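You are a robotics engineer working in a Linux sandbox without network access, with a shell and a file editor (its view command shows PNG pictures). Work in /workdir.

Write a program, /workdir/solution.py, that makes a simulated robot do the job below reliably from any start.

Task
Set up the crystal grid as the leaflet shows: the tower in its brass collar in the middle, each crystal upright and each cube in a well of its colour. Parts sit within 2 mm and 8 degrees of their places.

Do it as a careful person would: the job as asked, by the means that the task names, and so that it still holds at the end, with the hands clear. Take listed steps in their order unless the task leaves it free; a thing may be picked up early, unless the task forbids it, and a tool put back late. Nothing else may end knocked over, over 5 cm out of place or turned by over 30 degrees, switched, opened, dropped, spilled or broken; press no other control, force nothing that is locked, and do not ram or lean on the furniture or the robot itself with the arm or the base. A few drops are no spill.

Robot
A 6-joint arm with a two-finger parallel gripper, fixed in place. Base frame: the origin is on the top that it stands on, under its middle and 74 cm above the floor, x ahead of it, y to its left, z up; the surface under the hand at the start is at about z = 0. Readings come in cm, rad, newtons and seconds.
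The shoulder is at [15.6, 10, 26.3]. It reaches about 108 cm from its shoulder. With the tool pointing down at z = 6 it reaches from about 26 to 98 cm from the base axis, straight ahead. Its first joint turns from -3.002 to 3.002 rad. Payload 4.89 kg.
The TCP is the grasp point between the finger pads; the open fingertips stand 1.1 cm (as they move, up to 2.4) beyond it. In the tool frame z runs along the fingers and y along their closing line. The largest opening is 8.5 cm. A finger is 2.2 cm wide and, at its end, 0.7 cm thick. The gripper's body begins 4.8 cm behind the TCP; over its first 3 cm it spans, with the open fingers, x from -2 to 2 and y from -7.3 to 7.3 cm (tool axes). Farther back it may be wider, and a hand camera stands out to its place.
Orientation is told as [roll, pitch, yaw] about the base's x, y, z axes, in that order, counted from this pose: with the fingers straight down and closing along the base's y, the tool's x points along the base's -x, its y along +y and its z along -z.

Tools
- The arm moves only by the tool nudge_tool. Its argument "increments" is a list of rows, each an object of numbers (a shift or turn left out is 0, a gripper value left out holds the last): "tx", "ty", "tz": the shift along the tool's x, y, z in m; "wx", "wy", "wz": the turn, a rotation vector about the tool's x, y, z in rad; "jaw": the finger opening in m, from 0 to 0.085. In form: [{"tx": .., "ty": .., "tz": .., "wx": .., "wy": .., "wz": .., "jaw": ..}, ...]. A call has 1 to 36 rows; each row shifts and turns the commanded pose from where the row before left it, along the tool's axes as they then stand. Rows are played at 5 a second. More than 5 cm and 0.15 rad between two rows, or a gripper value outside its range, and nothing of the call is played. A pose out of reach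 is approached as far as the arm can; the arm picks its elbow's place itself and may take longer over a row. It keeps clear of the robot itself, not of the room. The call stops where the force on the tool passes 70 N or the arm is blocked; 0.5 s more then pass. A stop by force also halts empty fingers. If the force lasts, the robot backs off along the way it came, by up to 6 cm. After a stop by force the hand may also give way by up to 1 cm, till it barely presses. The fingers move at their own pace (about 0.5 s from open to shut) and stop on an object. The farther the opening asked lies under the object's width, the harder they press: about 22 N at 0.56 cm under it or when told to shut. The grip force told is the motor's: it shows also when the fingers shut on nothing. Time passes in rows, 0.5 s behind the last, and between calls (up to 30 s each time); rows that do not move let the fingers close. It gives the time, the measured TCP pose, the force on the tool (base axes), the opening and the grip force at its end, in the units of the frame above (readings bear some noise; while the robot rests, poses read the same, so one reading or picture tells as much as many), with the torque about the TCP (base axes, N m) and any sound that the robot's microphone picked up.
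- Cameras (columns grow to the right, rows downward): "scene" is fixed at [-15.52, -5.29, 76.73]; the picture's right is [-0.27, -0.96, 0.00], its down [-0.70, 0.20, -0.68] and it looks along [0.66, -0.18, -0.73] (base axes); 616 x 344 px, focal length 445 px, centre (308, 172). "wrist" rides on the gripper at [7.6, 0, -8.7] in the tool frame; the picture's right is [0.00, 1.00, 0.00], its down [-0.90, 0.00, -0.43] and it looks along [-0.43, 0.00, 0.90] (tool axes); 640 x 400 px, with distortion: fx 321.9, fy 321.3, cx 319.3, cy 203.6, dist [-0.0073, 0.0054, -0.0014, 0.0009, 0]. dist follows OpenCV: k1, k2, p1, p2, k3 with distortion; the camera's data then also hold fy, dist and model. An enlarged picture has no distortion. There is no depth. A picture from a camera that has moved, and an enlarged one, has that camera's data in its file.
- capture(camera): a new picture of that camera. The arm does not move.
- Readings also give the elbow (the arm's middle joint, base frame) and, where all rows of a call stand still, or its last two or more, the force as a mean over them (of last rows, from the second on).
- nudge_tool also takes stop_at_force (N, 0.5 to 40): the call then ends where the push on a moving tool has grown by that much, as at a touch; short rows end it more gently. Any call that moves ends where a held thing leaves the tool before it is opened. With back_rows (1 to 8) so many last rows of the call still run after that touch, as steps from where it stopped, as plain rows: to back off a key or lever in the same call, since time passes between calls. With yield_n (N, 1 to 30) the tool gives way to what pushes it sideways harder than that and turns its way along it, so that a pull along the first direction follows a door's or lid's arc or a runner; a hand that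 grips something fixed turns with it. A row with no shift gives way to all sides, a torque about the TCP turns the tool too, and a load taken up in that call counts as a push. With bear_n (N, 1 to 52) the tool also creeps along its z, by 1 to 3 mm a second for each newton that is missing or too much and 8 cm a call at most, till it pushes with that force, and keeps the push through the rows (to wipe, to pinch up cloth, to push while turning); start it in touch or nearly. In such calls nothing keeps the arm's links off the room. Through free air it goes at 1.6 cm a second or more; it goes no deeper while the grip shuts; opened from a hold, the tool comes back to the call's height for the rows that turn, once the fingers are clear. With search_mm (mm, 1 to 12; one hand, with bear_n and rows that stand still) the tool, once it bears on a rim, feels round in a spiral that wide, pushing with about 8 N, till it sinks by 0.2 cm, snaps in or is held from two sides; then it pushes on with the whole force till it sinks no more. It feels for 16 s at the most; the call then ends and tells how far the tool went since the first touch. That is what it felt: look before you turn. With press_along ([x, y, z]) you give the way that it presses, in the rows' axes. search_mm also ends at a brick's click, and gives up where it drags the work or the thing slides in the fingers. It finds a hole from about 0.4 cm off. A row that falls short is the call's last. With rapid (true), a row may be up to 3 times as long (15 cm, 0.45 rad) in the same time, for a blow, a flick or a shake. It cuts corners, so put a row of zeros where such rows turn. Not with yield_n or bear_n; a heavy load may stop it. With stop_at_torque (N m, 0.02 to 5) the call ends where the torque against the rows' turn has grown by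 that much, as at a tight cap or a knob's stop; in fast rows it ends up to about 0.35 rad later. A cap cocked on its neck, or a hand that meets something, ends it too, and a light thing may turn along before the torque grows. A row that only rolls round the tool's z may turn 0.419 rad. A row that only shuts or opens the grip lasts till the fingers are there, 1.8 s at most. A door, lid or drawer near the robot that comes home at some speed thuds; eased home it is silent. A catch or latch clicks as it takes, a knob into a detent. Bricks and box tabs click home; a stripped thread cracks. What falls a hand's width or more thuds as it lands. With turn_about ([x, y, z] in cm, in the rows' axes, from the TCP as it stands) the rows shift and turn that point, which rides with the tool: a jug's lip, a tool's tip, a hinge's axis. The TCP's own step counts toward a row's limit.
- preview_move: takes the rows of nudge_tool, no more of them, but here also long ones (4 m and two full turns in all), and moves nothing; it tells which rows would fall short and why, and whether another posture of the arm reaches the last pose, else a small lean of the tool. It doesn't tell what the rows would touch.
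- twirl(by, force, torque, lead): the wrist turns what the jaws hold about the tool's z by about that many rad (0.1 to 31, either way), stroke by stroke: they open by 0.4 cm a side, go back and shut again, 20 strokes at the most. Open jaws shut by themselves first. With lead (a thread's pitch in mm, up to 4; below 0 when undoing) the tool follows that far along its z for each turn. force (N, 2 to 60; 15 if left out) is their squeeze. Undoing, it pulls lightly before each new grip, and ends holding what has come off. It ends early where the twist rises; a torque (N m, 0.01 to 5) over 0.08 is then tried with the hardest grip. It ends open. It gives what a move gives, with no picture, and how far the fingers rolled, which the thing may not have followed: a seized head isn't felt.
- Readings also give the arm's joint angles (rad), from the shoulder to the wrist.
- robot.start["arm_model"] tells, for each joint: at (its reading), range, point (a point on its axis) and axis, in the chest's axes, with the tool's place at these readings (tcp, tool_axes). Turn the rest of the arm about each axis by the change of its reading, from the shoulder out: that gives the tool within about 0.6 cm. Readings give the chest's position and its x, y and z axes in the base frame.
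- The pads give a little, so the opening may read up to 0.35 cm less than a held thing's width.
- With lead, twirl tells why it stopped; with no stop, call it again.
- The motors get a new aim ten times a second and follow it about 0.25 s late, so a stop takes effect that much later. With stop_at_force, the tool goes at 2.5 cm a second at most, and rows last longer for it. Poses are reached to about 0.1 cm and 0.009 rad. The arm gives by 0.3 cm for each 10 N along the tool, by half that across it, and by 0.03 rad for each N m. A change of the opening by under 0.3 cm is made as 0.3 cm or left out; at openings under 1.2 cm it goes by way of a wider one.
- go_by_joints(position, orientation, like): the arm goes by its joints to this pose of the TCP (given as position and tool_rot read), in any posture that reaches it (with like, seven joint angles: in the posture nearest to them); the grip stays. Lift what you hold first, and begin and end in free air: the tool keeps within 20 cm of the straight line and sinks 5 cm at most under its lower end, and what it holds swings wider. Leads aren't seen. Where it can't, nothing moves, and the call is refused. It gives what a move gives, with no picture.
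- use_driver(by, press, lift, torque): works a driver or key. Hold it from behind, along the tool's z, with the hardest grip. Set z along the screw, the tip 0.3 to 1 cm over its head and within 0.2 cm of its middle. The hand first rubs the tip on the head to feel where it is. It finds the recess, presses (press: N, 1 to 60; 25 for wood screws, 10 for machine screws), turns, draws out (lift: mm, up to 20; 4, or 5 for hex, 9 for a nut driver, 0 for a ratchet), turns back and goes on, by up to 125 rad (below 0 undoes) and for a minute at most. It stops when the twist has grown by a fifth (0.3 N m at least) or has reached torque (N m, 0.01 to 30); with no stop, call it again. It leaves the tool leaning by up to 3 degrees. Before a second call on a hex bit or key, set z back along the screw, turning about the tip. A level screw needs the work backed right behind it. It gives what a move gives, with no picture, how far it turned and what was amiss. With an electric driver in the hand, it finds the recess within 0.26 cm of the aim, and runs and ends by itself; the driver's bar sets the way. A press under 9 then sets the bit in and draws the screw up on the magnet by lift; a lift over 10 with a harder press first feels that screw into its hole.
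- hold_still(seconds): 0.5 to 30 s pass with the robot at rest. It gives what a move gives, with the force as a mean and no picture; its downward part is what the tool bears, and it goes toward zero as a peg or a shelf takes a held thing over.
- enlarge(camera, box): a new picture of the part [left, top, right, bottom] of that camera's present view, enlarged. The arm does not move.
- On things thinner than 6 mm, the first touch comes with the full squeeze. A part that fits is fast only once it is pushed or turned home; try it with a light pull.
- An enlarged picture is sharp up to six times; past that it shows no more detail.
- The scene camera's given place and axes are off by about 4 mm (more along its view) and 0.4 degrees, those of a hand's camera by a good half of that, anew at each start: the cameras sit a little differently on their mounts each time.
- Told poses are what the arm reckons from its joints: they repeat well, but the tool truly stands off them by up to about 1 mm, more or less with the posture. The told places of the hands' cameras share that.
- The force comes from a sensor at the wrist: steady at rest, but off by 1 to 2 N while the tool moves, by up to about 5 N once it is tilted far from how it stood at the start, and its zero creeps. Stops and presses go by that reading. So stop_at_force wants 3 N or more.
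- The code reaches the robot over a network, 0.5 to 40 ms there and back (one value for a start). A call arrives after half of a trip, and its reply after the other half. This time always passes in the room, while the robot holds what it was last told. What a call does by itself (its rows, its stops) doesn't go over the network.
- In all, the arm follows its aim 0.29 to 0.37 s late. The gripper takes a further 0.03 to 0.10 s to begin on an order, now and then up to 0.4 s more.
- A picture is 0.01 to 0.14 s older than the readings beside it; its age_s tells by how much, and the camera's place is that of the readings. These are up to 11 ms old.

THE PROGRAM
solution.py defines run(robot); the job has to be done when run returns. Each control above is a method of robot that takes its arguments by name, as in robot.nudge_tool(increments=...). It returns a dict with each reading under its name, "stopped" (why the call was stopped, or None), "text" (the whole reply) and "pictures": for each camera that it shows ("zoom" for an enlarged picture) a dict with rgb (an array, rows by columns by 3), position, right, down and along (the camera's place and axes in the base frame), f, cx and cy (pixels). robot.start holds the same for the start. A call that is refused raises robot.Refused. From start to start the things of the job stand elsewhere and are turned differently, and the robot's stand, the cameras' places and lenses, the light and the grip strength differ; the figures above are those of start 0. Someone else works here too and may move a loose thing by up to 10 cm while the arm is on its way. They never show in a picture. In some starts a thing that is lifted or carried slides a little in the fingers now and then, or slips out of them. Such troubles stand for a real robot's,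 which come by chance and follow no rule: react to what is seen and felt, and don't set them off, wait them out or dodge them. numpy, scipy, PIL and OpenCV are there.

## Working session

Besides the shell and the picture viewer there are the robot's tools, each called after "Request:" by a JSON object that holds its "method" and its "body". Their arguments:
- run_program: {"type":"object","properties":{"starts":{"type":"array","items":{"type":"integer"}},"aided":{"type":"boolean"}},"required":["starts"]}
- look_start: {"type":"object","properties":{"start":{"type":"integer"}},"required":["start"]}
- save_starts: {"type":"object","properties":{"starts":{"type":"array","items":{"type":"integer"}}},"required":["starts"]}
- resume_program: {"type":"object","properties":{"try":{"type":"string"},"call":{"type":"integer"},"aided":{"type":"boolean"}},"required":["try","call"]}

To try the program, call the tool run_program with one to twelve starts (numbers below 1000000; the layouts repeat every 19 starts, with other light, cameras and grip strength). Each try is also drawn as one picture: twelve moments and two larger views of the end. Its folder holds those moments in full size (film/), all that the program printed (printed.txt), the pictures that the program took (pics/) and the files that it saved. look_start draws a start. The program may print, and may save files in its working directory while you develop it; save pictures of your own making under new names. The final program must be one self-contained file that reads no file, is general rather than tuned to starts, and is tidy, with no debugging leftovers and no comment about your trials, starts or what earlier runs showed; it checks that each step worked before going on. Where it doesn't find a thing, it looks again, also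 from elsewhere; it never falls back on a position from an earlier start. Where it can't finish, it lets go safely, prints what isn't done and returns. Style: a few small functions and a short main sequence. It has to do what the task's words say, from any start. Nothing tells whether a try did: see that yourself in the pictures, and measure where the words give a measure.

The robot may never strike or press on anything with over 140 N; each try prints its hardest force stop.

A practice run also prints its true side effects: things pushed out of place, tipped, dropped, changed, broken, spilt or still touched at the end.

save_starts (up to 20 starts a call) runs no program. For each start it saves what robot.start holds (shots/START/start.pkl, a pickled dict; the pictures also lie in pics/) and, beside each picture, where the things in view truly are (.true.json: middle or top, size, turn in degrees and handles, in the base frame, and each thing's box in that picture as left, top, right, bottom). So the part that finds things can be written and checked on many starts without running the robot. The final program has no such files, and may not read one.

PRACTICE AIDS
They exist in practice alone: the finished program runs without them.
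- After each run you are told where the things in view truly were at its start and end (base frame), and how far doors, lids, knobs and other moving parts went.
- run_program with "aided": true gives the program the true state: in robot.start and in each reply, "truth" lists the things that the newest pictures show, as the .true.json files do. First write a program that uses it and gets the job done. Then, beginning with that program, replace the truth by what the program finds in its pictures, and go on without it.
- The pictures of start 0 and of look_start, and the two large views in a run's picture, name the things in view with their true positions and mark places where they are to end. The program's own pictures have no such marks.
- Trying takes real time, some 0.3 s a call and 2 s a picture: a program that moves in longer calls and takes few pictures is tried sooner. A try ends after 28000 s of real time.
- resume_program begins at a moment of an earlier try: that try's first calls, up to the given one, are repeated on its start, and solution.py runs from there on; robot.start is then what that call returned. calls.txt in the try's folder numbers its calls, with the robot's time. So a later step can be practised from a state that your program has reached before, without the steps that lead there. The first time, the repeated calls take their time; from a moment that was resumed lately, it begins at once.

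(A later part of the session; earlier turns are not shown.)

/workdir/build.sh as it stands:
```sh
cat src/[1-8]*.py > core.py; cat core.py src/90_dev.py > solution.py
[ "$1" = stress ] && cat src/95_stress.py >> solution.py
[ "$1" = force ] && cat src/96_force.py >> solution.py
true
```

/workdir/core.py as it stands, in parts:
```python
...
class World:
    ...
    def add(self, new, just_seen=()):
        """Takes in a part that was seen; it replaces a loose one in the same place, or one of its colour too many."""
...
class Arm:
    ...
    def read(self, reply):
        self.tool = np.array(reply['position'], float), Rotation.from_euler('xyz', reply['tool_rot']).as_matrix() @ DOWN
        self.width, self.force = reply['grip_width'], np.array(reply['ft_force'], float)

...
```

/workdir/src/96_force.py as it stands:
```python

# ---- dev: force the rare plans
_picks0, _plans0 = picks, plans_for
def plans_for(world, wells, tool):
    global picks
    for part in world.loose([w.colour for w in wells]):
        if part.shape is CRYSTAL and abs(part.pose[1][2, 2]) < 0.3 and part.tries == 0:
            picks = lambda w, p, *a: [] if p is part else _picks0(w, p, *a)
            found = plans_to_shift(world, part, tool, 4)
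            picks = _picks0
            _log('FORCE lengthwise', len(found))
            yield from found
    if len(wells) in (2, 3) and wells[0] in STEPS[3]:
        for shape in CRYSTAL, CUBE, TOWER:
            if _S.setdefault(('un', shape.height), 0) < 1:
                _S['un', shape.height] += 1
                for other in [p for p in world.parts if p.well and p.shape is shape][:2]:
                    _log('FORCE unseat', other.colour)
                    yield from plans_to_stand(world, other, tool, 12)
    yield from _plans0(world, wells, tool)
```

```bash
cd /workdir && sed -n 850,1260p core.py
```

```text
    for share in np.linspace(0, 1, count + 1):
        rotation = turn(Z * (yaw + share * spin)) @ turn(lean + share * (goal_lean - lean)) @ DOWN
        place = start[0] + share * shift
        if curved:
            spot = ends[0] * (ends[1] / ends[0]) ** share
            place[:2] = SHOULDER[:2] + (spot.real, spot.imag)
        place[2] = max(place[2], level - (outermost @ rotation[2]).min())
        across.append((place, rotation))
    return straight(start, across[0])[:-1] + across + straight(across[-1], goal)


def straight(start, goal, step=4.5):
    """Tool poses from start (not itself) to goal, no more than a row apart."""
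    twist = Rotation.from_matrix(start[1].T @ goal[1]).as_rotvec()
    count = int(np.ceil(max(np.linalg.norm(goal[0] - start[0]) / step, np.linalg.norm(twist) / 0.145) - 1e-6))
    return [(start[0] + (goal[0] - start[0]) * k / count, start[1] @ turn(twist * k / count)) for k in range(1, count + 1)]


def routes(world, start, goal, opening, load=None):
    """Clear ways from one tool pose to another, the lowest first."""
    outermost = hand_points(opening)
    if load:
        outermost = np.vstack([outermost, to_world(load[1], load[0].corners)])
    lowest = 8.5 if world.seated_in(WELLS[1]) else 11.5
    for level, curved in itertools.product((lowest, 14, 21, 30), (False, True)):
        way = way_over(start, goal, outermost, level, curved)
        flying = [pose for pose in way if min(np.linalg.norm((pose[0] - end[0])[:2]) + 9 * angle_between(pose[1], end[1])
                                              for end in (start, goal)) > 0.01]
        if not all(Posture(pose).possible() for pose in way[1:]):
            continue
        ends = min(world.clearance([pose], opening, load=load) for pose in (start, goal))
        if flying and world.clearance(flying, opening, load=load) < np.clip(ends, 0.5, 1.2):
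            continue
        if world.clearance(way, opening) > min(0.2, world.clearance([start], opening) - 0.1):
            yield way


# ---------------------------------------------------------------- moving

class Trouble(Exception):
    """A step did not work out; what is known of the parts has to be checked before going on."""


class Arm:
    """Moves the tool by poses in the base frame. aim is the pose last commanded, tool the one measured."""

    def __init__(self, robot):
        self.robot = robot
        self.read(robot.start)
        self.aim, self.opening = self.tool, 8.5

    def read(self, reply):
        self.tool = np.array(reply['position'], float), Rotation.from_euler('xyz', reply['tool_rot']).as_matrix() @ DOWN
        self.width, self.force = reply['grip_width'], np.array(reply['ft_force'], float)

    def rows(self, poses):
        steps = [compose(inverse(a), b) for a, b in zip([self.aim] + poses, poses)]
        return [dict(zip(('tx', 'ty', 'tz', 'wx', 'wy', 'wz'),
                         np.r_[shift / 100, Rotation.from_matrix(twist).as_rotvec()].tolist())) for shift, twist in steps]

    def can_follow(self, poses):
        stride = len(poses) // 36 + 1
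        try:
            reply = self.robot.preview_move(increments=self.rows(poses[::-stride][::-1]))
        except self.robot.Refused:
            return False
        return 'fall short' not in reply['text']

    def follow(self, poses, step=4.9, opening=None, **guard):
        """Goes through the poses. Tells whether it got to the last, without a stop."""
        poses = [pose for a, b in zip([self.aim] + poses, poses) for pose in straight(a, b, step)]
        poses += poses[-1:] or [self.aim]
        stopped = False
        while poses and not stopped:
            rows = self.rows(poses[:36])
            if opening is not None:
                rows[0]['jaw'], self.opening = opening / 100, opening
            reply = self.robot.nudge_tool(increments=rows, **guard)
            self.read(reply)
            self.aim, poses, stopped = poses[:36][-1], poses[36:], bool(reply['stopped'])
        if not stopped and self.is_off(0.2):
            self.rest()
        if stopped or self.is_off(0.8):
            self.aim = self.tool
            return False
        if not guard:
            drift = Rotation.from_matrix(self.aim[1].T @ self.tool[1]).as_rotvec()
            self.aim = self.aim[0] + 0.5 * (self.tool[0] - self.aim[0]), self.aim[1] @ turn(0.3 * drift)
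        return True

    def is_off(self, by):
        return np.linalg.norm(self.tool[0] - self.aim[0]) + 5 * angle_between(self.tool[1], self.aim[1]) > by

    def rest(self):
        self.read(self.robot.hold_still(seconds=0.5))

    def holds(self, load):
        return span(load) - 0.5 < self.width < 1.2 * span(load) + 0.2

    def grip(self, opening):
        self.opening = opening
        self.read(self.robot.nudge_tool(increments=[{'jaw': opening / 100}, {'tz': 0.0}]))


def span(load):
    """How wide a load (shape, pose in the hand) is between the fingers."""
    shape, held = load
    return shape.height if abs(held[1][1, 2]) > 0.7 else shape.width


def raised(pose, by):
    return pose[0] + Z * by, pose[1]


def backed(tool, by):
    return tool[0] - tool[1][:, 2] * by, tool[1]


# ---------------------------------------------------------------- choosing grasps

HOVER = 9.0
TILTS = np.array([0, 12, -12, 24, -24, 35, -35, 45, -45, 55, -55]) * DEG
LYING_TILTS = np.array([90, -90, 70, -70, 110, -110, 128, -128]) * DEG


def grasp(shape, tilt, skew, foot):
    """The tool in a part's frame: tilted about its closing line, that line skewed from a flat's normal,
    and the fingers ending foot above the part's base."""
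    rotation = turn(Z * (skew - np.pi / 2)) @ DOWN @ turn(Y * tilt)
    middle = Z * (foot + 0.8 * max(np.cos(tilt), 0) + 1.1 * abs(np.sin(tilt)) - shape.height / 2)
    return middle - rotation[:, 2] * (fingertip(shape.width) - 0.8), rotation


def cheapest(options):
    return sorted((option for option in options if option.cost < np.inf), key=lambda option: option.cost)


def crowding(gap):
    return 4 * max(1.2 - gap, 0) ** 2


class Pick:
    """One way to take a part: hold is the tool in the part's frame, width what the fingers will read."""

    def __init__(self, world, part, hold, width):
        self.part, self.hold, self.width, self.cost = part, hold, width, np.inf
        first = self.tool()
        steep, up = -first[1][2, 2], first[1][2] * (1, 0, 1)
        if steep < 0.55 or (first[1] @ CAMERA_AXIS)[2] > -0.45 or world.bumped(backed(first, HOVER)):
            return
        for room in 1.6, 0.9:
            tips = to_world(first, np.vstack([hand_points(w)[are_tips(hand_points(w))] for w in (width, width + room)]))
            short = max(np.max(0.22 + world.ground.height(tips, 0.25) - tips[:, 2]), 0) / np.linalg.norm(up)
            tool = to_world(first, unit(up) * short), first[1]
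            if short > 0.7 or not all(Posture(backed(tool, by)).possible(0.5) for by in (0, HOVER)):
                continue
            gap = min(world.clearance([backed(tool, by) for by in (0, 2, 4.5, HOVER)], width + room, but=part),
                      world.clearance([raised(tool, by) for by in (0, 2, 5)], width, but=part))
            cost = crowding(gap) + 2.5 * np.arccos(min(steep, 1)) + 0.7 * (room < 1) + short
            if gap > 0.15 and cost < self.cost:
                self.cost, self.opening, self.hold = cost, width + room, compose(inverse(part.pose), tool)
            if gap > 0.6:
                break

    def tool(self):
        return compose(self.part.pose, self.hold)


def picks(world, part, tilts, skews, foot, ways):
    """The grasps that have room, the cheapest first. ways are the turns after which the part takes the same grasp."""
    shape = part.shape
    return cheapest(Pick(world, part, compose((np.zeros(3), way), grasp(shape, tilt, skew, foot)),
                         shape.width / (1 if shape.round else np.cos(skew)))
                    for tilt in tilts for skew in skews for way in ways)


def placing_cost(world, part, tool, width):
    """How awkward it is to set a part down and let go with the tool there; infinite where it can't be done."""
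    if tool[1][2, 2] > -0.55 or world.bumped(raised(tool, 6)):
        return np.inf
    if not all(Posture(pose).possible(0.5) for pose in (tool, raised(tool, 9), backed(tool, 6))):
        return np.inf
    way = [tool, raised(tool, 2), raised(tool, 5), backed(tool, 3), backed(tool, 6)]
    gap = world.clearance(way, width + 1, but=part)
    return crowding(gap) + 2.5 * np.arccos(min(-tool[1][2, 2], 1)) if gap > 0.2 else np.inf


def swing(a, b):
    """The cost of the time that the hand takes to turn from one pose to another."""
    return 0.25 * abs(Posture(a).roll - Posture(b).roll)


class Plan:
    """Take a part and bring it to goal, which is its seat in well, or a free spot if there is no well."""

    def __init__(self, cost, pick, goal, well=None):
        self.cost, self.pick, self.goal, self.well = cost, pick, goal, well


def priced(world, tool, options, goals):
    """The cheapest few plans that join each of these picks with one of these goals (pose, well, extra cost)."""
    plans, costs = [], {}
    for pick in options:
        found = []
        for goal, well, extra in goals:
            place = compose(goal, pick.hold)
            key = tuple(np.r_[place[0], place[1].ravel()].round(2))
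            if key not in costs:
                costs[key] = placing_cost(world, pick.part, place, span((pick.part.shape, inverse(pick.hold))))
            if costs[key] < np.inf:
                cost = pick.cost + costs[key] + extra + swing(tool, pick.tool()) + swing(pick.tool(), place)
                found.append(Plan(cost, pick, goal, well))
        plans += cheapest(found)[:4]
    return cheapest(plans)[:20]


def plans_for_wells(world, part, wells, tool, tilts, any_face):
    """Ways to bring a part straight into a well of its colour; with any_face, a cube with the face up that is up now."""
    shape, wells = part.shape, [well for well in wells if well.colour == part.colour]
    skews = np.array([0, 20, 40]) * DEG if shape.round else [0]
    foot = 3.0 if shape is TOWER else wells[0].depth + 0.3
    top = part.pose[1].T @ nearest_turn(part.pose[1], CUBE_TURNS, np.eye(3)) if any_face else np.eye(3)
    goals = [(compose(world.seat(well), (np.zeros(3), spin @ top.T)), well, 0) for well in wells
             if world.is_free(well, part) for spin in shape.spins]
    return priced(world, tool, picks(world, part, tilts, skews, foot, top @ shape.spins), goals)


def free_spots(world, part, away=0.0):
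    """Level places with room round them, well within reach; the handiest first."""
    ground = world.ground
    grid = np.array([(x, y, 0.0) for x in np.arange(-32, 33, 2) for y in np.arange(-30, 9, 2)])
    spots = to_world(ground.board, grid) * (1, 1, 0)
    room = 1.5 + part.shape.radius
    good = (ground.height(spots, room) == ground.height(spots, -room)) & (gap_to_boxes(STAND, spots) > 14)
    good &= np.linalg.norm((spots - ground.plate[0])[:, :2], axis=1) > PLATE_RADIUS + room + 2
    good &= np.abs(np.linalg.norm(spots - SHOULDER * X, axis=1) - 56) < 22
    distance = np.linalg.norm((spots - part.pose[0])[:, :2], axis=1)
    nearest = np.min([np.linalg.norm((spots - other.pose[0])[:, :2], axis=1) for other in world.parts if other is not part]
                     + [np.full(len(spots), 14.0)], axis=0)
    good &= (nearest > 3 + room) & (distance >= away)
    order = np.argsort(np.where(good, 0.25 * distance - nearest, np.inf))[:good.sum()]
    chosen = []
    for spot in spots[order]:
        if len(chosen) < 4 and all(np.linalg.norm((spot - other)[:2]) > 7 for other in chosen):
            chosen.append(spot + Z * ground.height(spot))
    return chosen


def poses_on(spot, shape, rotation):
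    """Poses of a part that rests on a spot, in this attitude but facing any way."""
    level = levelled(shape, rotation[None])[0][0]
    place = spot - Z * (shape.corners @ level[2]).min()
    return [(place, turn(Z * yaw) @ level) for yaw in np.arange(0, 360, 30) * DEG]


def standing_picks(world, part):
    """The grasps in which a part can be stood on its base."""
    shape = part.shape
    foot = max(0.3, shape.height / 2 - 2.2) + (part.well.depth if part.well else 0)
    found = picks(world, part, TILTS, np.array([0, 30]) * DEG if shape.sides == 6 else [0], foot, shape.spins)
    return [pick for pick in found if to_world(pick.hold, hand_points(pick.width + 1))[:, 2].min() > -shape.height / 2]


def plans_to_stand(world, part, tool, away=0.0):
    """Ways to stand a part upright on a free spot."""
    goals = [(pose, None, 0.3 * rank) for rank, spot in enumerate(free_spots(world, part, away))
             for pose in poses_on(spot, part.shape, np.eye(3))]
    return priced(world, tool, standing_picks(world, part)[:5], goals)


def any_picks(world, part):
    """The grasps in which a part can be lifted at all; failing others, a lying crystal is taken by its two ends."""
    shape, axis = part.shape, part.pose[1][:, 2]
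    skews = np.array([0, 30]) * DEG if shape.sides == 6 else [0]
    tilts, ways = (TILTS, CUBE_TURNS) if shape is CUBE else (np.r_[TILTS, LYING_TILTS], shape.spins)
    found = picks(world, part, tilts, skews, max(0.6, shape.height / 2 - 1.6), ways)
    if found or shape is not CRYSTAL or abs(axis[2]) > 0.3:
        return found
    turns = [turn(Z * np.arctan2(-axis[0] * side, axis[1] * side)) @ DOWN @ turn(Y * tilt) for side in (1, -1) for tilt in TILTS]
    return cheapest(Pick(world, part, compose(inverse(part.pose), backed((part.pose[0], rotation), 1.3)), shape.height)
                    for rotation in turns)


def plans_to_shift(world, part, tool, away):
    """Ways to lay a part, as it lies, on a free spot from which it can be stood up."""
    goals = [(pose, None, 0.3 * rank + pick.cost) for rank, spot in enumerate(free_spots(world, part, away)[:3])
             for pose in poses_on(spot, part.shape, part.pose[1])
             for pick in standing_picks(world.without(part), Part(part.colour, pose))[:1]]
    return priced(world, tool, any_picks(world, part)[:6], goals)


def plans_to_make_room(world, part, tool):
    """Ways to move what lies near a part or on the plate, then the part itself, and last a seated part that hems it in."""
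    def distance(other):
        return np.linalg.norm((other.pose[0] - part.pose[0])[:2])

    others = sorted((other for other in world.parts if other is not part and other.tries < 4), key=distance)
    for other in others:
        if not other.well and (world.on_plate(other) or distance(other) < 9):
            yield from plans_to_stand(world, other, tool, 12)
            yield from plans_to_shift(world, other, tool, 12)
    if part.tries < 4 or world.on_plate(part):
        yield from plans_to_stand(world, part, tool, 6)
        yield from plans_to_shift(world, part, tool, 6)
    neighbours = [other for other in others if other.well in WELLS[1:] and distance(other) < 7]
    for other in sorted(neighbours, key=lambda other: not any_picks(world.without(other), part)):
        yield from plans_to_stand(world, other, tool, 12)


def plans_with(world, parts, wells, tool):
    """Ways to bring one of these parts nearer to its well, the most direct first."""
    awkward = []
    for part in parts:
        plans = []
        for tilts, limit in (TILTS[:1], 3), (TILTS[1:5], 3), (TILTS[5:], 4):
            plans = cheapest(plans + plans_for_wells(world, part, wells, tool, tilts, part.shape is CUBE and part.tries > 4))
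            yield from (plan for plan in plans if plan.cost < limit)
            plans = [plan for plan in plans if plan.cost >= limit]
        awkward += plans
    lying = [part for part in parts if part.pose[1][2, 2] < 0.7]
    for part in lying:
        yield from plans_to_stand(world, part, tool)
    for part in lying:
        yield from plans_to_shift(world, part, tool, 4)
    yield from cheapest(awkward)
    for part in parts:
        yield from plans_for_wells(world, part, wells, tool, TILTS, True) if part.shape is CUBE else ()
    for part in parts:
        yield from plans_to_make_room(world, part, tool)


def plans_for(world, wells, tool):
    """Ways to get on with filling these wells; what has strayed on to the plate comes first."""
    parts = sorted(world.loose([well.colour for well in wells]),
                   key=lambda part: (part.tries, np.linalg.norm(part.pose[0] - world.ground.plate[0])))
    for strayed in True, False:
        yield from plans_with(world, [part for part in parts if world.on_plate(part) == strayed], wells, tool)


# ---------------------------------------------------------------- looking

class Job:
    """The robot, and what it knows."""

    def __init__(self, robot):
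        self.robot, self.arm, self.world = robot, Arm(robot), None
        self.lens = View(robot.start['pictures']['wrist'])
        self.mount, self.cast = np.zeros(6), np.zeros(2)
        self.part = self.load = None
        self.eyes = []

    def picture(self, corners=None):
        corners = np.r_[0, 0, self.lens.size] if corners is None else corners
        reply = self.robot.enlarge(camera='wrist', box=[int(c) for c in corners])
        return View(reply['pictures']['zoom'], self.mount)

    def close_up(self, view, point, radius):
        """An enlarged picture round a point of a whole one."""
        size, ratio = self.lens.size, self.lens.f / view.f
        half = np.minimum(np.array([1.6, 1]) * max(radius * view.scale(point) * ratio, size[1] / 12), size / 2)
        middle = np.clip(self.lens.centre + (view.project(point) - view.centre) * ratio, half, size - half)
        return self.picture(np.r_[middle - half, middle + half].round())

    def screens(self, parts=()):
        """The boxes that hide things from the hand's camera."""
        load = [(compose(self.arm.tool, self.load[1]), self.load[0].half)] if self.load else []
        fingers = hand_boxes(self.arm.width, self.arm.tool)[:-3]
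        return self.world.ground.fixtures + fingers + load + [part.box() for part in parts]

    def route(self, goal, opening=None):
        opening = max(self.arm.width, opening or 0)
        ways = routes(self.world, self.arm.aim, goal, opening, self.load)
        return next((way for way in itertools.islice(ways, 4) if self.arm.can_follow(way + [goal])), None)

    def travel(self, goal, opening=None):
        """Goes to a pose through free air. A pose that the hand did not get to is not tried again."""
        way = self.route(goal, opening)
        arrived = way and self.arm.follow(way, opening=opening)
        self.check_hold()
        if not arrived:
            self.world.bumps.append(goal)
            raise Trouble('the hand did not get where it was to go')

    def check_hold(self):
        if self.load and not self.arm.holds(self.load):
            raise Trouble('the part is no longer in the fingers')


def look_at(job, point, distance, tilts=(0.2, 0), yaws=np.arange(0, 360, 15) * DEG):
    """Brings the hand's camera to face a point, from a side where it has not been lately."""
    sight = turn(Y * 0.17) @ CAMERA_AXIS
    options = []
    for yaw, (rank, tilt) in itertools.product(yaws, enumerate(tilts)):
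        rotation = turn(Z * yaw) @ DOWN @ turn(Y * -tilt)
        eye = point - rotation @ sight * distance
        tool = eye - rotation @ CAMERA, rotation
        if Posture(tool).possible(2):
            cost = 4 * swing(job.arm.aim, tool) + 0.02 * np.linalg.norm(tool[0] - job.arm.aim[0]) + rank
            cost += sum(9 * 0.8 ** age * np.exp(-np.sum((eye - old) ** 2) / 15 ** 2) for age, old in enumerate(job.eyes))
            cost += 20 * behind(job.world.ground.fixtures, eye, point + 9 * np.array([X, -X, Y, -Y, 0 * Z])).mean()
            options.append((cost, eye, tool))
    for _, eye, tool in sorted(options, key=lambda option: option[0])[:12]:
        way = job.world.clearance([tool], 8.5) > 1.5 and job.route(tool, 8.5)
        if way and job.arm.follow(way, opening=8.5):
            job.eyes = [eye] + job.eyes[:9]
            return True
    return False


def identify(job, view, point, hint, boxes):
    """The part that lies round this point, if an enlarged picture plainly shows one."""
```

```bash
cd /workdir && sed -n 1260,1660p core.py
```

```text
    """The part that lies round this point, if an enlarged picture plainly shows one."""
    world, zoom = job.world, job.close_up(view, point, 6.5 if hint == 'white' else 4.5)
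    wells = [well for well in WELLS[2:] if not world.seated_in(well)
             and gap_to_segment(world.seat(well)[0], view.eye, 2 * point - view.eye) < 2.5]
    best = None, 3.5
    for shape in sorted((COLLAR, TOWER, CRYSTAL, CUBE), key=lambda shape: shape is not SHAPES[hint]):
        fits = [fit_loose_part(shape, zoom, zoom.project(point), world.ground, boxes)]
        for well in wells:
            if SHAPES[well.colour] is shape and not (shape is CUBE and is_hollow(world, zoom, well, boxes)):
                fits += fit_in_well(well, world.seat(well), zoom, boxes + [world.ground.slab()])
        pose, evidence, share = max(fits, key=lambda fit: fit[1])
        plain = share > 0.68 and evidence > max(best[1], {COLLAR: 12, TOWER: 6}.get(shape, 0))
        colour = plain and colour_of(shape, zoom, pose, job.cast)
        if colour:
            best = Part(colour, pose), evidence
            if colour == hint and share > 0.8:
                break
    return best[0]


def scan(job, anew=None):
    """Updates the loose parts from what the hand's camera shows now; anew is one to measure in any case."""
    world, view = job.world, job.picture()
    plain, odd, tints = foreground(view, world.ground, job.screens(), job.cast)
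    doubtful = [anew] if anew in world.parts else []
    for part in world.loose():
        mask = silhouette(view, part.corners()) & plain
        spots = to_world(part.pose, part.shape.skin)
        in_sight = view.shows(spots) & ~behind(job.screens(p for p in world.parts if p is not part), view.eye, spots)
        if part is not anew and in_sight.mean() > 0.85 and mask.sum() > 100 and odd[mask].mean() < 0.25:
            doubtful.append(part)
    world.lose(doubtful)
    for part in world.parts:
        odd &= ~silhouette(view, part.corners(), 0.4) if view.shows(part.pose[0], -100) else True
    leads = [(part.colour, part.pose[0]) for part in doubtful]
    leads += [(colour, view.at_height(pixel, 1.5 + world.ground.height(view.at_height(pixel, 2.0))))
              for colour, pixel in blobs(view, odd, tints)[:24]]
    found, tried = [], []
    for colour, point in leads:
        if behind([part.box() for part in found], view.eye, point[None] + unit(point - view.eye) * 5)[0]:
            continue
        if any(np.linalg.norm(point - other) < 1.2 for other in tried):
            continue
        tried.append(point)
        part = identify(job, view, point, colour, job.screens(found + [p for p in world.parts if p.well]))
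        if part:
            world.add(part, found)
            found.append(part)
    return found


def search(job, first=None, rounds=1):
    """Looks over the table, from one side after another, till every part is accounted for."""
    board = job.world.ground.board
    ends = sorted([(28, -5), (-28, -5)], key=lambda end: np.linalg.norm(to_world(board, np.r_[end, 0]) - job.arm.aim[0]))
    spots = ends + ends[::-1] + [(0, 0), (0, -24), (28, -26), (42, 8), (0, 4), (-42, 8), (-28, -26)]
    points = ([] if first is None else [first * (1, 1, 0) + Z]) + [to_world(board, np.r_[spot, -1.7]) for spot in spots]
    for point in points * rounds:
        if not job.world.missing():
            return
        if look_at(job, point, 38):
            scan(job)


def spot_plate(job):
    """The plate's rough pose from the scene camera or, looking round from high up, from the hand's."""
    views = [View(job.robot.start['pictures']['scene']), job.lens]
    for bearing in np.array([-35, 0, 35, -65, 0]) * DEG:
        pose, quality = max((search_plate(view, (45, 0), 75, 0.5) for view in views), key=lambda found: found[1])
        if quality > 0.6:
            return pose
        goal = heading(bearing) * 55 + Z * 45, turn(Z * bearing) @ DOWN
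        way = way_over(job.arm.aim, goal, np.zeros((1, 3)), 45, True)
        if job.arm.can_follow(way):
            job.arm.follow(way, opening=8.5)
        views = [View(job.robot.capture(camera='scene')['pictures']['scene']), job.picture()]
    raise Trouble('the plate was not found')


def measure_plate(job):
    """Finds the plate, and from three sides of it how the hand's camera truly sits and tints."""
    job.world = World(spot_plate(job))
    views, poses = [], []
    for k in range(8):
        plate = job.world.ground.plate
        start = np.arctan2(plate[0][1], plate[0][0]) - 0.3
        yaws = start + (1.6, 0, -1.6)[k % 3] + np.array([0, 0.3, -0.3])
        if look_at(job, plate[0], 29, (0,), yaws):
            view = job.picture()
            pose, share = lock_on_plate(view, search_plate(view, plate[0], 20, 0.3)[0], job.screens())
            if poses and np.linalg.norm(pose[0] - poses[-1][0]) > 1.5 and share > 0.5:
                views, poses = [], []
            if share > 0.5:
                views, poses = views + [view], poses + [pose]
        if len(views) == 3:
            break
    else:
        raise Trouble('the plate could not be measured')
    job.mount, plate = calibrate(views, poses)
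    job.world = World(plate)
    bare = np.array([heading(a) * 14.5 for a in np.arange(0, 360, 2) * DEG if abs(np.sin(a)) < 0.8]) - Z * 1.8
    job.cast = np.median(np.vstack([tint(view.colours(to_world(plate, bare))[view.shows(to_world(plate, bare))])
                                    for view in views]), axis=0) - BOARD_TINT
    job.eyes = []


def follow_plate(job, view):
    """Measures the plate again from where the hand is. Tells whether it is still where it was."""
    world = job.world
    old, boxes = world.ground.plate, job.screens(world.parts)
    pose, share = fit_plate(view, old, boxes, slack=(0.3, 0.3, 0.1, 0.003, 0.003, 0.01))
    if share < 0.5:
        pose, share = lock_on_plate(view, search_plate(view, old[0], 20, 0.3)[0], job.screens())
    if share < 0.5:
        return True
    world.ground.plate = new = pose[0], turn(Z * yaw_of(pose[1]))
    for part in world.parts:
        if part.well:
            part.pose = compose(new, compose(inverse(old), part.pose))
    return np.linalg.norm(new[0] - old[0]) + 10 * angle_between(new[1], old[1]) < 1


def is_hollow(world, view, well, boxes):
    """Whether it is darker where a well's cube would have its top than on the ring round it, as in an empty well."""
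    top = to_world(world.seat(well), np.vstack([polygon(8, apothem, CUBE.height / 2) for apothem in (0.2, 0.4, 0.6, 0.75)]))
    inside = view.colours(top, 1.0).max(1)
    around = view.colours(to_world(world.ground.plate, ring(well, 0.55)), 1.0).max(1)
    return np.mean((inside < 0.72 * np.median(around)) & ~behind(boxes, view.eye, top)) > 0.15


def check_seat(job, view, well):
    """By an enlarged picture: 1 if its part sits in a well, -1 if it does not, 0 if that is not plain."""
    world, shape = job.world, SHAPES[well.colour]
    part, (place, rotation) = world.seated_in(well), world.seat(well)
    if shape is CUBE:
        rotation = nearest_turn(rotation, CUBE_TURNS, part.pose[1])
    elif shape is COLLAR:
        rotation = turn(Z * yaw_of(part.pose[1]))
    boxes = job.screens(other for other in world.parts if other is not part) + [world.ground.slab()]
    if not view.shows(place, 20) or Drawing(shape.outline, view, place[None], rotation[None], boxes).length.sum() < 7:
        return 0
    zoom = job.close_up(view, place, shape.radius + 1)
    if shape is CUBE and is_hollow(world, zoom, well, boxes):
        return -1
    (pose, evidence, share), (_, against, _) = fit_in_well(well, (place, rotation), zoom, boxes)
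    if share < 0.55 or evidence < against - 1.5 or np.linalg.norm((pose[0] - place)[:2]) > 0.25:
        return -1
    if colour_of(shape, zoom, pose, job.cast) not in (None, well.colour):
        return -1
    part.pose = pose
    return int(evidence > against - 0.3)


def look_in_hand(job, view, lifted=True):
    """Measures how the load sits in the fingers: sideways while it still rests, and how far it slid once lifted.

    Unless the picture plainly tells otherwise, it is taken to sit as it did."""
    shape, held = job.load
    tool = job.arm.tool
    place, rotation = compose(tool, held)
    closing = tool[1][:, 1]
    ahead = unit(np.cross(closing, Z))
    up = np.cross(ahead, closing)
    on_corners = shape.sides == 6 and abs(np.sin(3 * np.arccos(np.clip(held[1][1, 0], -1, 1)))) > 0.2
    spins = (0, 0.5, -0.5) if on_corners and not shape.round else (0,)
    if lifted:
        shifts, pitches = [-up * slide for slide in (0, 0.3, -0.3, 0.6, 0.9, 1.3)], (0, 0.15, -0.15, 0.35, -0.35)
        slack = 0.03, 0.03, 0.15, 0.02, 0.02, 0.05
    else:
        shifts, pitches = [ahead * slide for slide in (0, 0.3, -0.3)], (0,)
        slack = 0.2, 0.1, 0.015, 0.01, 0.01, 0.05
    starts = [(place + shift, turn(closing * pitch) @ rotation @ turn(Z * spin))
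              for shift in shifts for pitch in pitches for spin in spins]
    places, turns, evidence, share = refit(shape, view, starts, slack, np.column_stack([ahead, closing, up]),
                                           hand_boxes(job.arm.width + 0.1, tool)[:6])
    pitched = np.abs(np.cross(rotation[:, 2], turns[:, :, 2]) @ closing)
    best = np.argmax(evidence - 7 * pitched - np.minimum(2.5 * np.linalg.norm(places - place, axis=1), 0.5))
    if share[best] > 0.5:
        job.load = shape, compose(inverse(tool), (places[best], turns[best]))


# ---------------------------------------------------------------- handling

def take(job, plan):
    """Goes over the part, measures it again and grips it."""
    arm, world, pick = job.arm, job.world, plan.pick
    old = pick.part
    job.travel(backed(pick.tool(), HOVER), pick.opening)
    near = [part for part in scan(job, old) if part.colour == old.colour and np.linalg.norm(part.pose[0] - old.pose[0]) < 1]
    if not near:
        world.bumps.append(arm.aim)
    if not near or angle_between(near[0].pose[1], old.pose[1]) > 0.25:
        raise Trouble('the part does not lie as it did')
    part = near[0]
    part.tries += 1
    pick = Pick(world, part, pick.hold, pick.width)
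    if pick.cost == np.inf:
        raise Trouble('there is no room for the fingers')
    tool = pick.tool()
    if not (arm.follow([backed(tool, HOVER - 1), backed(tool, 5)], opening=pick.opening)
            and arm.follow([tool], step=0.5, stop_at_force=6)):
        world.bumps.append(backed(tool, HOVER))
        raise Trouble('the fingers met something')
    arm.grip(0)
    world.lose([part])
    place, rotation = compose(inverse(arm.tool), part.pose)
    load = part.shape, (place * (1, 0, 1), rotation if part.shape.round else inverse(pick.hold)[1])
    if not arm.holds(load):
        raise Trouble('the fingers did not shut on the part')
    job.part, job.load = part, load
    look_in_hand(job, job.picture(), lifted=False)


def tool_for(job, goal):
    return compose(goal, inverse(job.load[1]))


def let_go(job):
    """Opens the fingers a little and draws them back along their length."""
    arm = job.arm
    arm.grip(min(max(arm.width, span(job.load) if job.load else 0) + 1.0, 8.5))
    job.part = job.load = None
    arm.follow([backed(arm.aim, 6)])


def insert(job, plan):
    """Lowers the load into its well. Tells whether it is past the rim, from where it slips home once let go."""
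    arm, world, well = job.arm, job.world, plan.well
    spin = world.seat(well)[1].T @ plan.goal[1]
    mouth = COLLAR.height if well.colour == 'white' else well.depth

    def home():
        return tool_for(job, compose(world.seat(well), (np.zeros(3), spin)))

    def measure():
        job.check_hold()
        view = job.picture()
        look_in_hand(job, view)
        return follow_plate(job, view)

    for _ in range(3):
        job.travel(raised(home(), mouth + 7))
        if measure():
            break
    for _ in range(3):
        if world.clearance([home()], arm.width) < -0.1 or not world.is_free(well):
            return False
        arm.follow([raised(home(), max(arm.aim[0][2] - home()[0][2], mouth + 1)), raised(home(), mouth + 1)])
        measure()
        arm.follow([raised(home(), mouth + 0.5)])
        arm.follow([raised(home(), -0.1)], step=0.15, stop_at_force=7)
        job.check_hold()
        if arm.tool[0][2] - home()[0][2] < mouth - 0.08:
            return True
        arm.follow([raised(arm.aim, 1)])
    return False


def set_down(job, goal):
    """Lowers the load on a free spot till it touches."""
    job.travel(raised(tool_for(job, goal), 4))
    look_in_hand(job, job.picture())
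    shape, held = job.load
    rotation = job.arm.aim[1] @ held[1]
    tool = tool_for(job, (goal[0], levelled(shape, rotation[None])[0][0]))
    job.arm.follow([raised(tool, 3), raised(tool, 1)])
    job.arm.follow([raised(tool, -0.3)], step=0.12, stop_at_force=3.5)
    job.check_hold()


def put_aside(job):
    """Sets the load down on a free spot, the way it is held."""
    job.part.pose = compose(job.arm.tool, job.load[1])
    for spot in free_spots(job.world, job.part):
        for goal in poses_on(spot, job.part.shape, job.part.pose[1]):
            tool = tool_for(job, goal)
            if placing_cost(job.world, job.part, tool, span(job.load)) < np.inf and job.route(raised(tool, 4)):
                return set_down(job, goal)
    raise Trouble('there is no free spot')


def release(job, well=None):
    """Lets go of the load where it is, and looks at the result."""
    part = job.part
    job.world.put(part, compose(job.arm.tool, job.load[1]), well)
    let_go(job)
    job.arm.follow([backed(job.arm.aim, HOVER - 6)])
    if not well:
        scan(job, part)
    elif check_seat(job, job.picture(), well) < 1:
        inspect(job, [well])


def carry_out(job, plan):
    """Takes a part and puts it in its well or on its spot."""
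    take(job, plan)
    if not plan.well:
        set_down(job, plan.goal)
        release(job)
    elif insert(job, plan):
        release(job, plan.well)
    else:
        raise Trouble('the part did not go in')


def inspect(job, wells, needed=0):
    """Looks at filled wells from two sides or more. A part with fewer votes than needed has to be found anew."""
    world = job.world
    votes = {well: 0 for well in wells if world.seated_in(well)}
    for _ in range(4):
        unsettled = [well for well, vote in votes.items() if abs(vote) < 2]
        if unsettled and look_at(job, world.ground.plate[0], 30):
            view = job.picture()
            follow_plate(job, view)
            for well in unsettled:
                votes[well] += check_seat(job, view, well)
    world.lose([world.seated_in(well) for well, vote in votes.items() if vote < needed])


def free_hand(job):
    """After a step that failed: sets down what the fingers still hold, opens them and draws back."""
    arm = job.arm
    arm.rest()
    if job.load and arm.width > 1.5:
        try:
            put_aside(job)
            return release(job)
        except Trouble:
            if arm.width > 1.5:
                arm.follow([raised(arm.aim, 1 - arm.aim[0][2])], step=0.3, stop_at_force=4)
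    if arm.opening == 0:
        let_go(job)
    elif arm.aim[0][2] < 10:
        arm.follow([backed(arm.aim, 6)])


def recover(job, plan):
    """After a step that failed: frees the hand and finds the part again. It may have slipped right into its well."""
    part, last_seen = job.part, job.arm.tool[0]
    free_hand(job)
    if plan.well and part in job.world.lost and np.linalg.norm((last_seen - plan.goal[0])[:2]) < 3:
        job.world.put(part, plan.goal, plan.well)
        inspect(job, [plan.well], needed=2)
    search(job, last_seen)


def feasible(job, plan):
    """Whether there is a way for the whole plan, and the arm can follow it."""
    world, pick = job.world, plan.pick
    tool, place = pick.tool(), compose(plan.goal, pick.hold)
    there = next(routes(world, job.arm.aim, backed(tool, HOVER), max(pick.opening, job.arm.width)), None)
    onward = next(routes(world.without(pick.part), tool, raised(place, 8), pick.width, (pick.part.shape, inverse(pick.hold))), None)
    if there is None or onward is None:
        return False
    return job.arm.can_follow(there[::-4][::-1] + [tool] + onward[::-4][::-1] + [place, backed(place, HOVER)])


def fill(job, wells):
    """Fills the wells of one step of the leaflet. At an impasse it looks afresh; only then may it lift a seated part."""
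    world, impasses = job.world, 0
    for _ in range(12 + 3 * len(wells)):
        empty = [well for well in wells if not world.seated_in(well)]
        if not empty or impasses > 3:
            return
        search(job)
        plans = (plan for plan in plans_for(world, empty, job.arm.aim) if impasses > 1 or not plan.pick.part.well)
        plan = next((plan for plan in plans if feasible(job, plan)), None)
        if plan is None:
            world.lose(world.loose([well.colour for well in empty]))
            world.bumps, impasses = [], impasses + 1
            continue
        try:
            carry_out(job, plan)
        except (Trouble, job.robot.Refused):
            recover(job, plan)


def set_up(job):
    """Goes through the steps of the leaflet, checks the whole grid, and makes good what is amiss."""
    for _ in range(3):
        for step in STEPS:
            fill(job, step)
        inspect(job, WELLS[1:])
        if all(job.world.seated_in(well) for well in WELLS):
            return


def run(robot):
    job = Job(robot)
    try:
        measure_plate(job)
        set_up(job)
    except (Trouble, robot.Refused) as trouble:
        print(f'Stopped: {trouble}.')
        free_hand(job)
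    empty = [well.colour for well in WELLS if not (job.world and job.world.seated_in(well))]
    print('Not in their wells: ' + ', '.join(empty) if empty else 'All parts sit in their wells.')
```

```bash
cd /workdir && cat t_end.py; python t_end.py 026 2>&1 | tail -30; ls runs/026_start83; grep -n -i teal runs/026_start83/log.txt | tail -20
```

```text
import pickle,sys,glob,numpy as np
from core import *
np.set_printoptions(precision=2,suppress=True,linewidth=200)
for d in sorted(sum([glob.glob('runs/%s*'%a) for a in sys.argv[1:]],[])):
    L=pickle.load(open(d+'/pics.pkl','rb'))
    tr=[e['truth'] for e in L if e.get('truth') and sum(abs(t['centre'][2]-3.1)<0.25 for t in e['truth'])>=5]
    if not tr: print(d,'no truth'); continue
    T=tr[-1]; print(d[5:],[(t['name'][:6],t['tilt']) for t in T if t.get('tilt',0)>1 and 'leaflet' not in t['name']])
026_start77 []
026_start78 [('red st', 180)]
026_start80 []
026_start82 [('orange', 180)]
026_start83 [('brass ', 180)]
026_start85 [('red st', 180)]
026_start89 []
026_start91 []
026_start92 []
026_start98 []
calls.txt
film
film.png
log.txt
pics
pics.pkl
printed.txt
solution.py
364: 587.2 PLAN teal [ 24.56 -37.96   2.01] y40 t90 top[-0.8 -0.7 -0. ] SPOT [ 24.6 -38.    2. ] cost 5.5/1.9 pick [ 23.45 -38.92   3.7 ] y-139 t35 top[ 0.4  0.4 -0.8] place [ 26.03 -37.13   3.46] y-150 t55 top[-0.7 -0.4 -0.6] open 3.8000000000000003
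365: 593.3    id #196 teal [ 24.6 -38.    2. ] -> teal [ 24.62 -37.86   2.04] y57 t90 top[0.8 0.7 0. ] 2.2:9/0.93
369: 599.3   took teal w 2.2
370: 602.6 DROP teal [ 25.36 -37.54  11.92]
373: 611.2    id #199 teal [ 27.  -36.4   2.4] -> teal [ 27.   -36.4    2.01] y128 t90 top[ 0.8  0.6 -0. ] 2.2:9/0.94
375: 611.2 PLAN teal [ 27.   -36.4    2.01] y128 t90 top[-0.8 -0.6  0. ] SPOT [ 22.6 -42.    2. ] cost 5.1/1.9 pick [ 25.79 -37.24   3.7 ] y-145 t35 top[ 0.5  0.3 -0.8] place [ 24.03 -41.12   3.47] y-150 t55 top[-0.7 -0.4 -0.6] open 3.8000000000000003
376: 614.2    id #201 teal [ 27.  -36.4   2. ] -> teal [ 27.01 -36.41   2.04] y-170 t90 top[ 0.8  0.6 -0. ] 2.2:10/0.93
380: 620.0   took teal w 2.2
381: 622.0 DROP teal [ 25.5  -37.89  11.77]
384: 629.4    id #204 teal [ 23.2 -39.5   2.4] -> teal [ 23.15 -39.56   2.01] y-38 t90 top[0.8 0.6 0. ] 2.2:9/0.87
387: 629.4 PLAN teal [ 23.15 -39.56   2.01] y-38 t90 top[-0.8 -0.6 -0. ] SPOT [ 26.6 -42.    2. ] cost 2.4/0.0 pick [ 23.15 -39.56   3.88] y-145 t0 place [ 26.56 -41.98   3.88] y-145 t0 open 3.8000000000000003
388: 633.8    id #207 teal [ 23.1 -39.6   2. ] -> teal [ 23.14 -39.58   2.01] y-150 t90 top[ 0.8  0.6 -0. ] 2.2:8/0.90
392: 639.5   took teal w 2.2
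396: 648.8    id #211 teal [ 26.6 -42.    2. ] -> teal [ 26.63 -42.07   2.02] y-161 t90 top[ 0.8  0.6 -0. ] 2.2:8/0.91
398: 648.8 PLAN teal [ 26.63 -42.07   2.02] y-161 t90 top[-0.8 -0.6  0. ] well [ 48.6 -24.2   3.1] cost 0.1/0.0 pick [ 26.63 -42.07   4.29] y-145 t0 place [ 48.57 -24.19   5.37] y-90 t0 open 3.8000000000000003
399: 650.4    id #213 teal [ 26.6 -42.1   2. ] -> teal [ 26.64 -42.05   2.01] y-173 t90 top[ 0.8  0.6 -0. ] 2.2:8/0.90
403: 656.3   took teal w 2.2
410: 668.8    seat #218 teal 1 [-0.04 -0.   -0.  ] [-127.09    0.78  126.78] ev 6.6 sh 0.85 alt 4.3
424: 670.9    seat #231 teal 1 [ 0.05  0.03 -0.01] [ 127.09    0.69 -126.84] ev 7.6 sh 0.85 alt 6.2
439: 682.6    seat #245 teal 1 [-0.06 -0.03 -0.  ] [ 126.76    1.1  -126.88] ev 5.6 sh 0.72 alt 4.2
```

```bash
cd /workdir && python -m pyflakes core.py 2>&1 | head; awk 'length>120' core.py | wc -l; awk 'length>130' core.py | wc -l; python - <<'E'
import ast,re
s=open('core.py').read()
t=ast.parse(s)
names=set()
for n in ast.walk(t):
    if isinstance(n,(ast.FunctionDef,ast.ClassDef)): names.add(n.name)
for n in t.body:
    if isinstance(n,ast.Assign):
        for x in ast.walk(n.targets[0]):
            if isinstance(x,ast.Name): names.add(x.id)
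for n in sorted(names):
    c=len(re.findall(r'\b'+n+r'\b',s))
    if c<2: print('unused',n)
E
```

```text
python3.13: No module named pyflakes
27
1
unused run
```

```bash
cd /workdir && sh build.sh && cp core.py solution.py && cp core.py good_027.py && tail -15 solution.py && head -5 runs/026_start83/calls.txt | cut -c1-300; awk 'length>120 {print FILENAME":"FNR": "length}' src/[1-8]*.py
```

```text
        inspect(job, WELLS[1:])
        if all(job.world.seated_in(well) for well in WELLS):
            return


def run(robot):
    job = Job(robot)
    try:
        measure_plate(job)
        set_up(job)
    except (Trouble, robot.Refused) as trouble:
        print(f'Stopped: {trouble}.')
        free_hand(job)
    empty = [well.colour for well in WELLS if not (job.world and job.world.seated_in(well))]
    print('Not in their wells: ' + ', '.join(empty) if empty else 'All parts sit in their wells.')
1 0.2 s preview_move
2 1.9 s nudge_tool
3 1.9 s enlarge
4 2.2 s preview_move
5 5.5 s nudge_tool
src/15_hand.py:68: 123
src/30_plate.py:63: 125
src/40_parts.py:57: 125
src/40_parts.py:66: 121
src/40_parts.py:69: 124
src/40_parts.py:72: 125
src/40_parts.py:94: 127
src/40_parts.py:133: 121
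src/40_parts.py:147: 121
src/40_parts.py:150: 124
src/40_parts.py:192: 121
src/50_world.py:58: 125
src/50_world.py:124: 123
src/50_world.py:162: 123
src/50_world.py:173: 121
src/60_arm.py:24: 122
src/70_plan.py:102: 121
src/70_plan.py:122: 123
src/70_plan.py:163: 129
src/70_plan.py:177: 123
src/70_plan.py:200: 125
src/80_job.py:62: 121
src/80_job.py:128: 121
src/80_job.py:198: 124
src/80_job.py:262: 124
src/80_job.py:425: 132
src/80_job.py:432: 121
```

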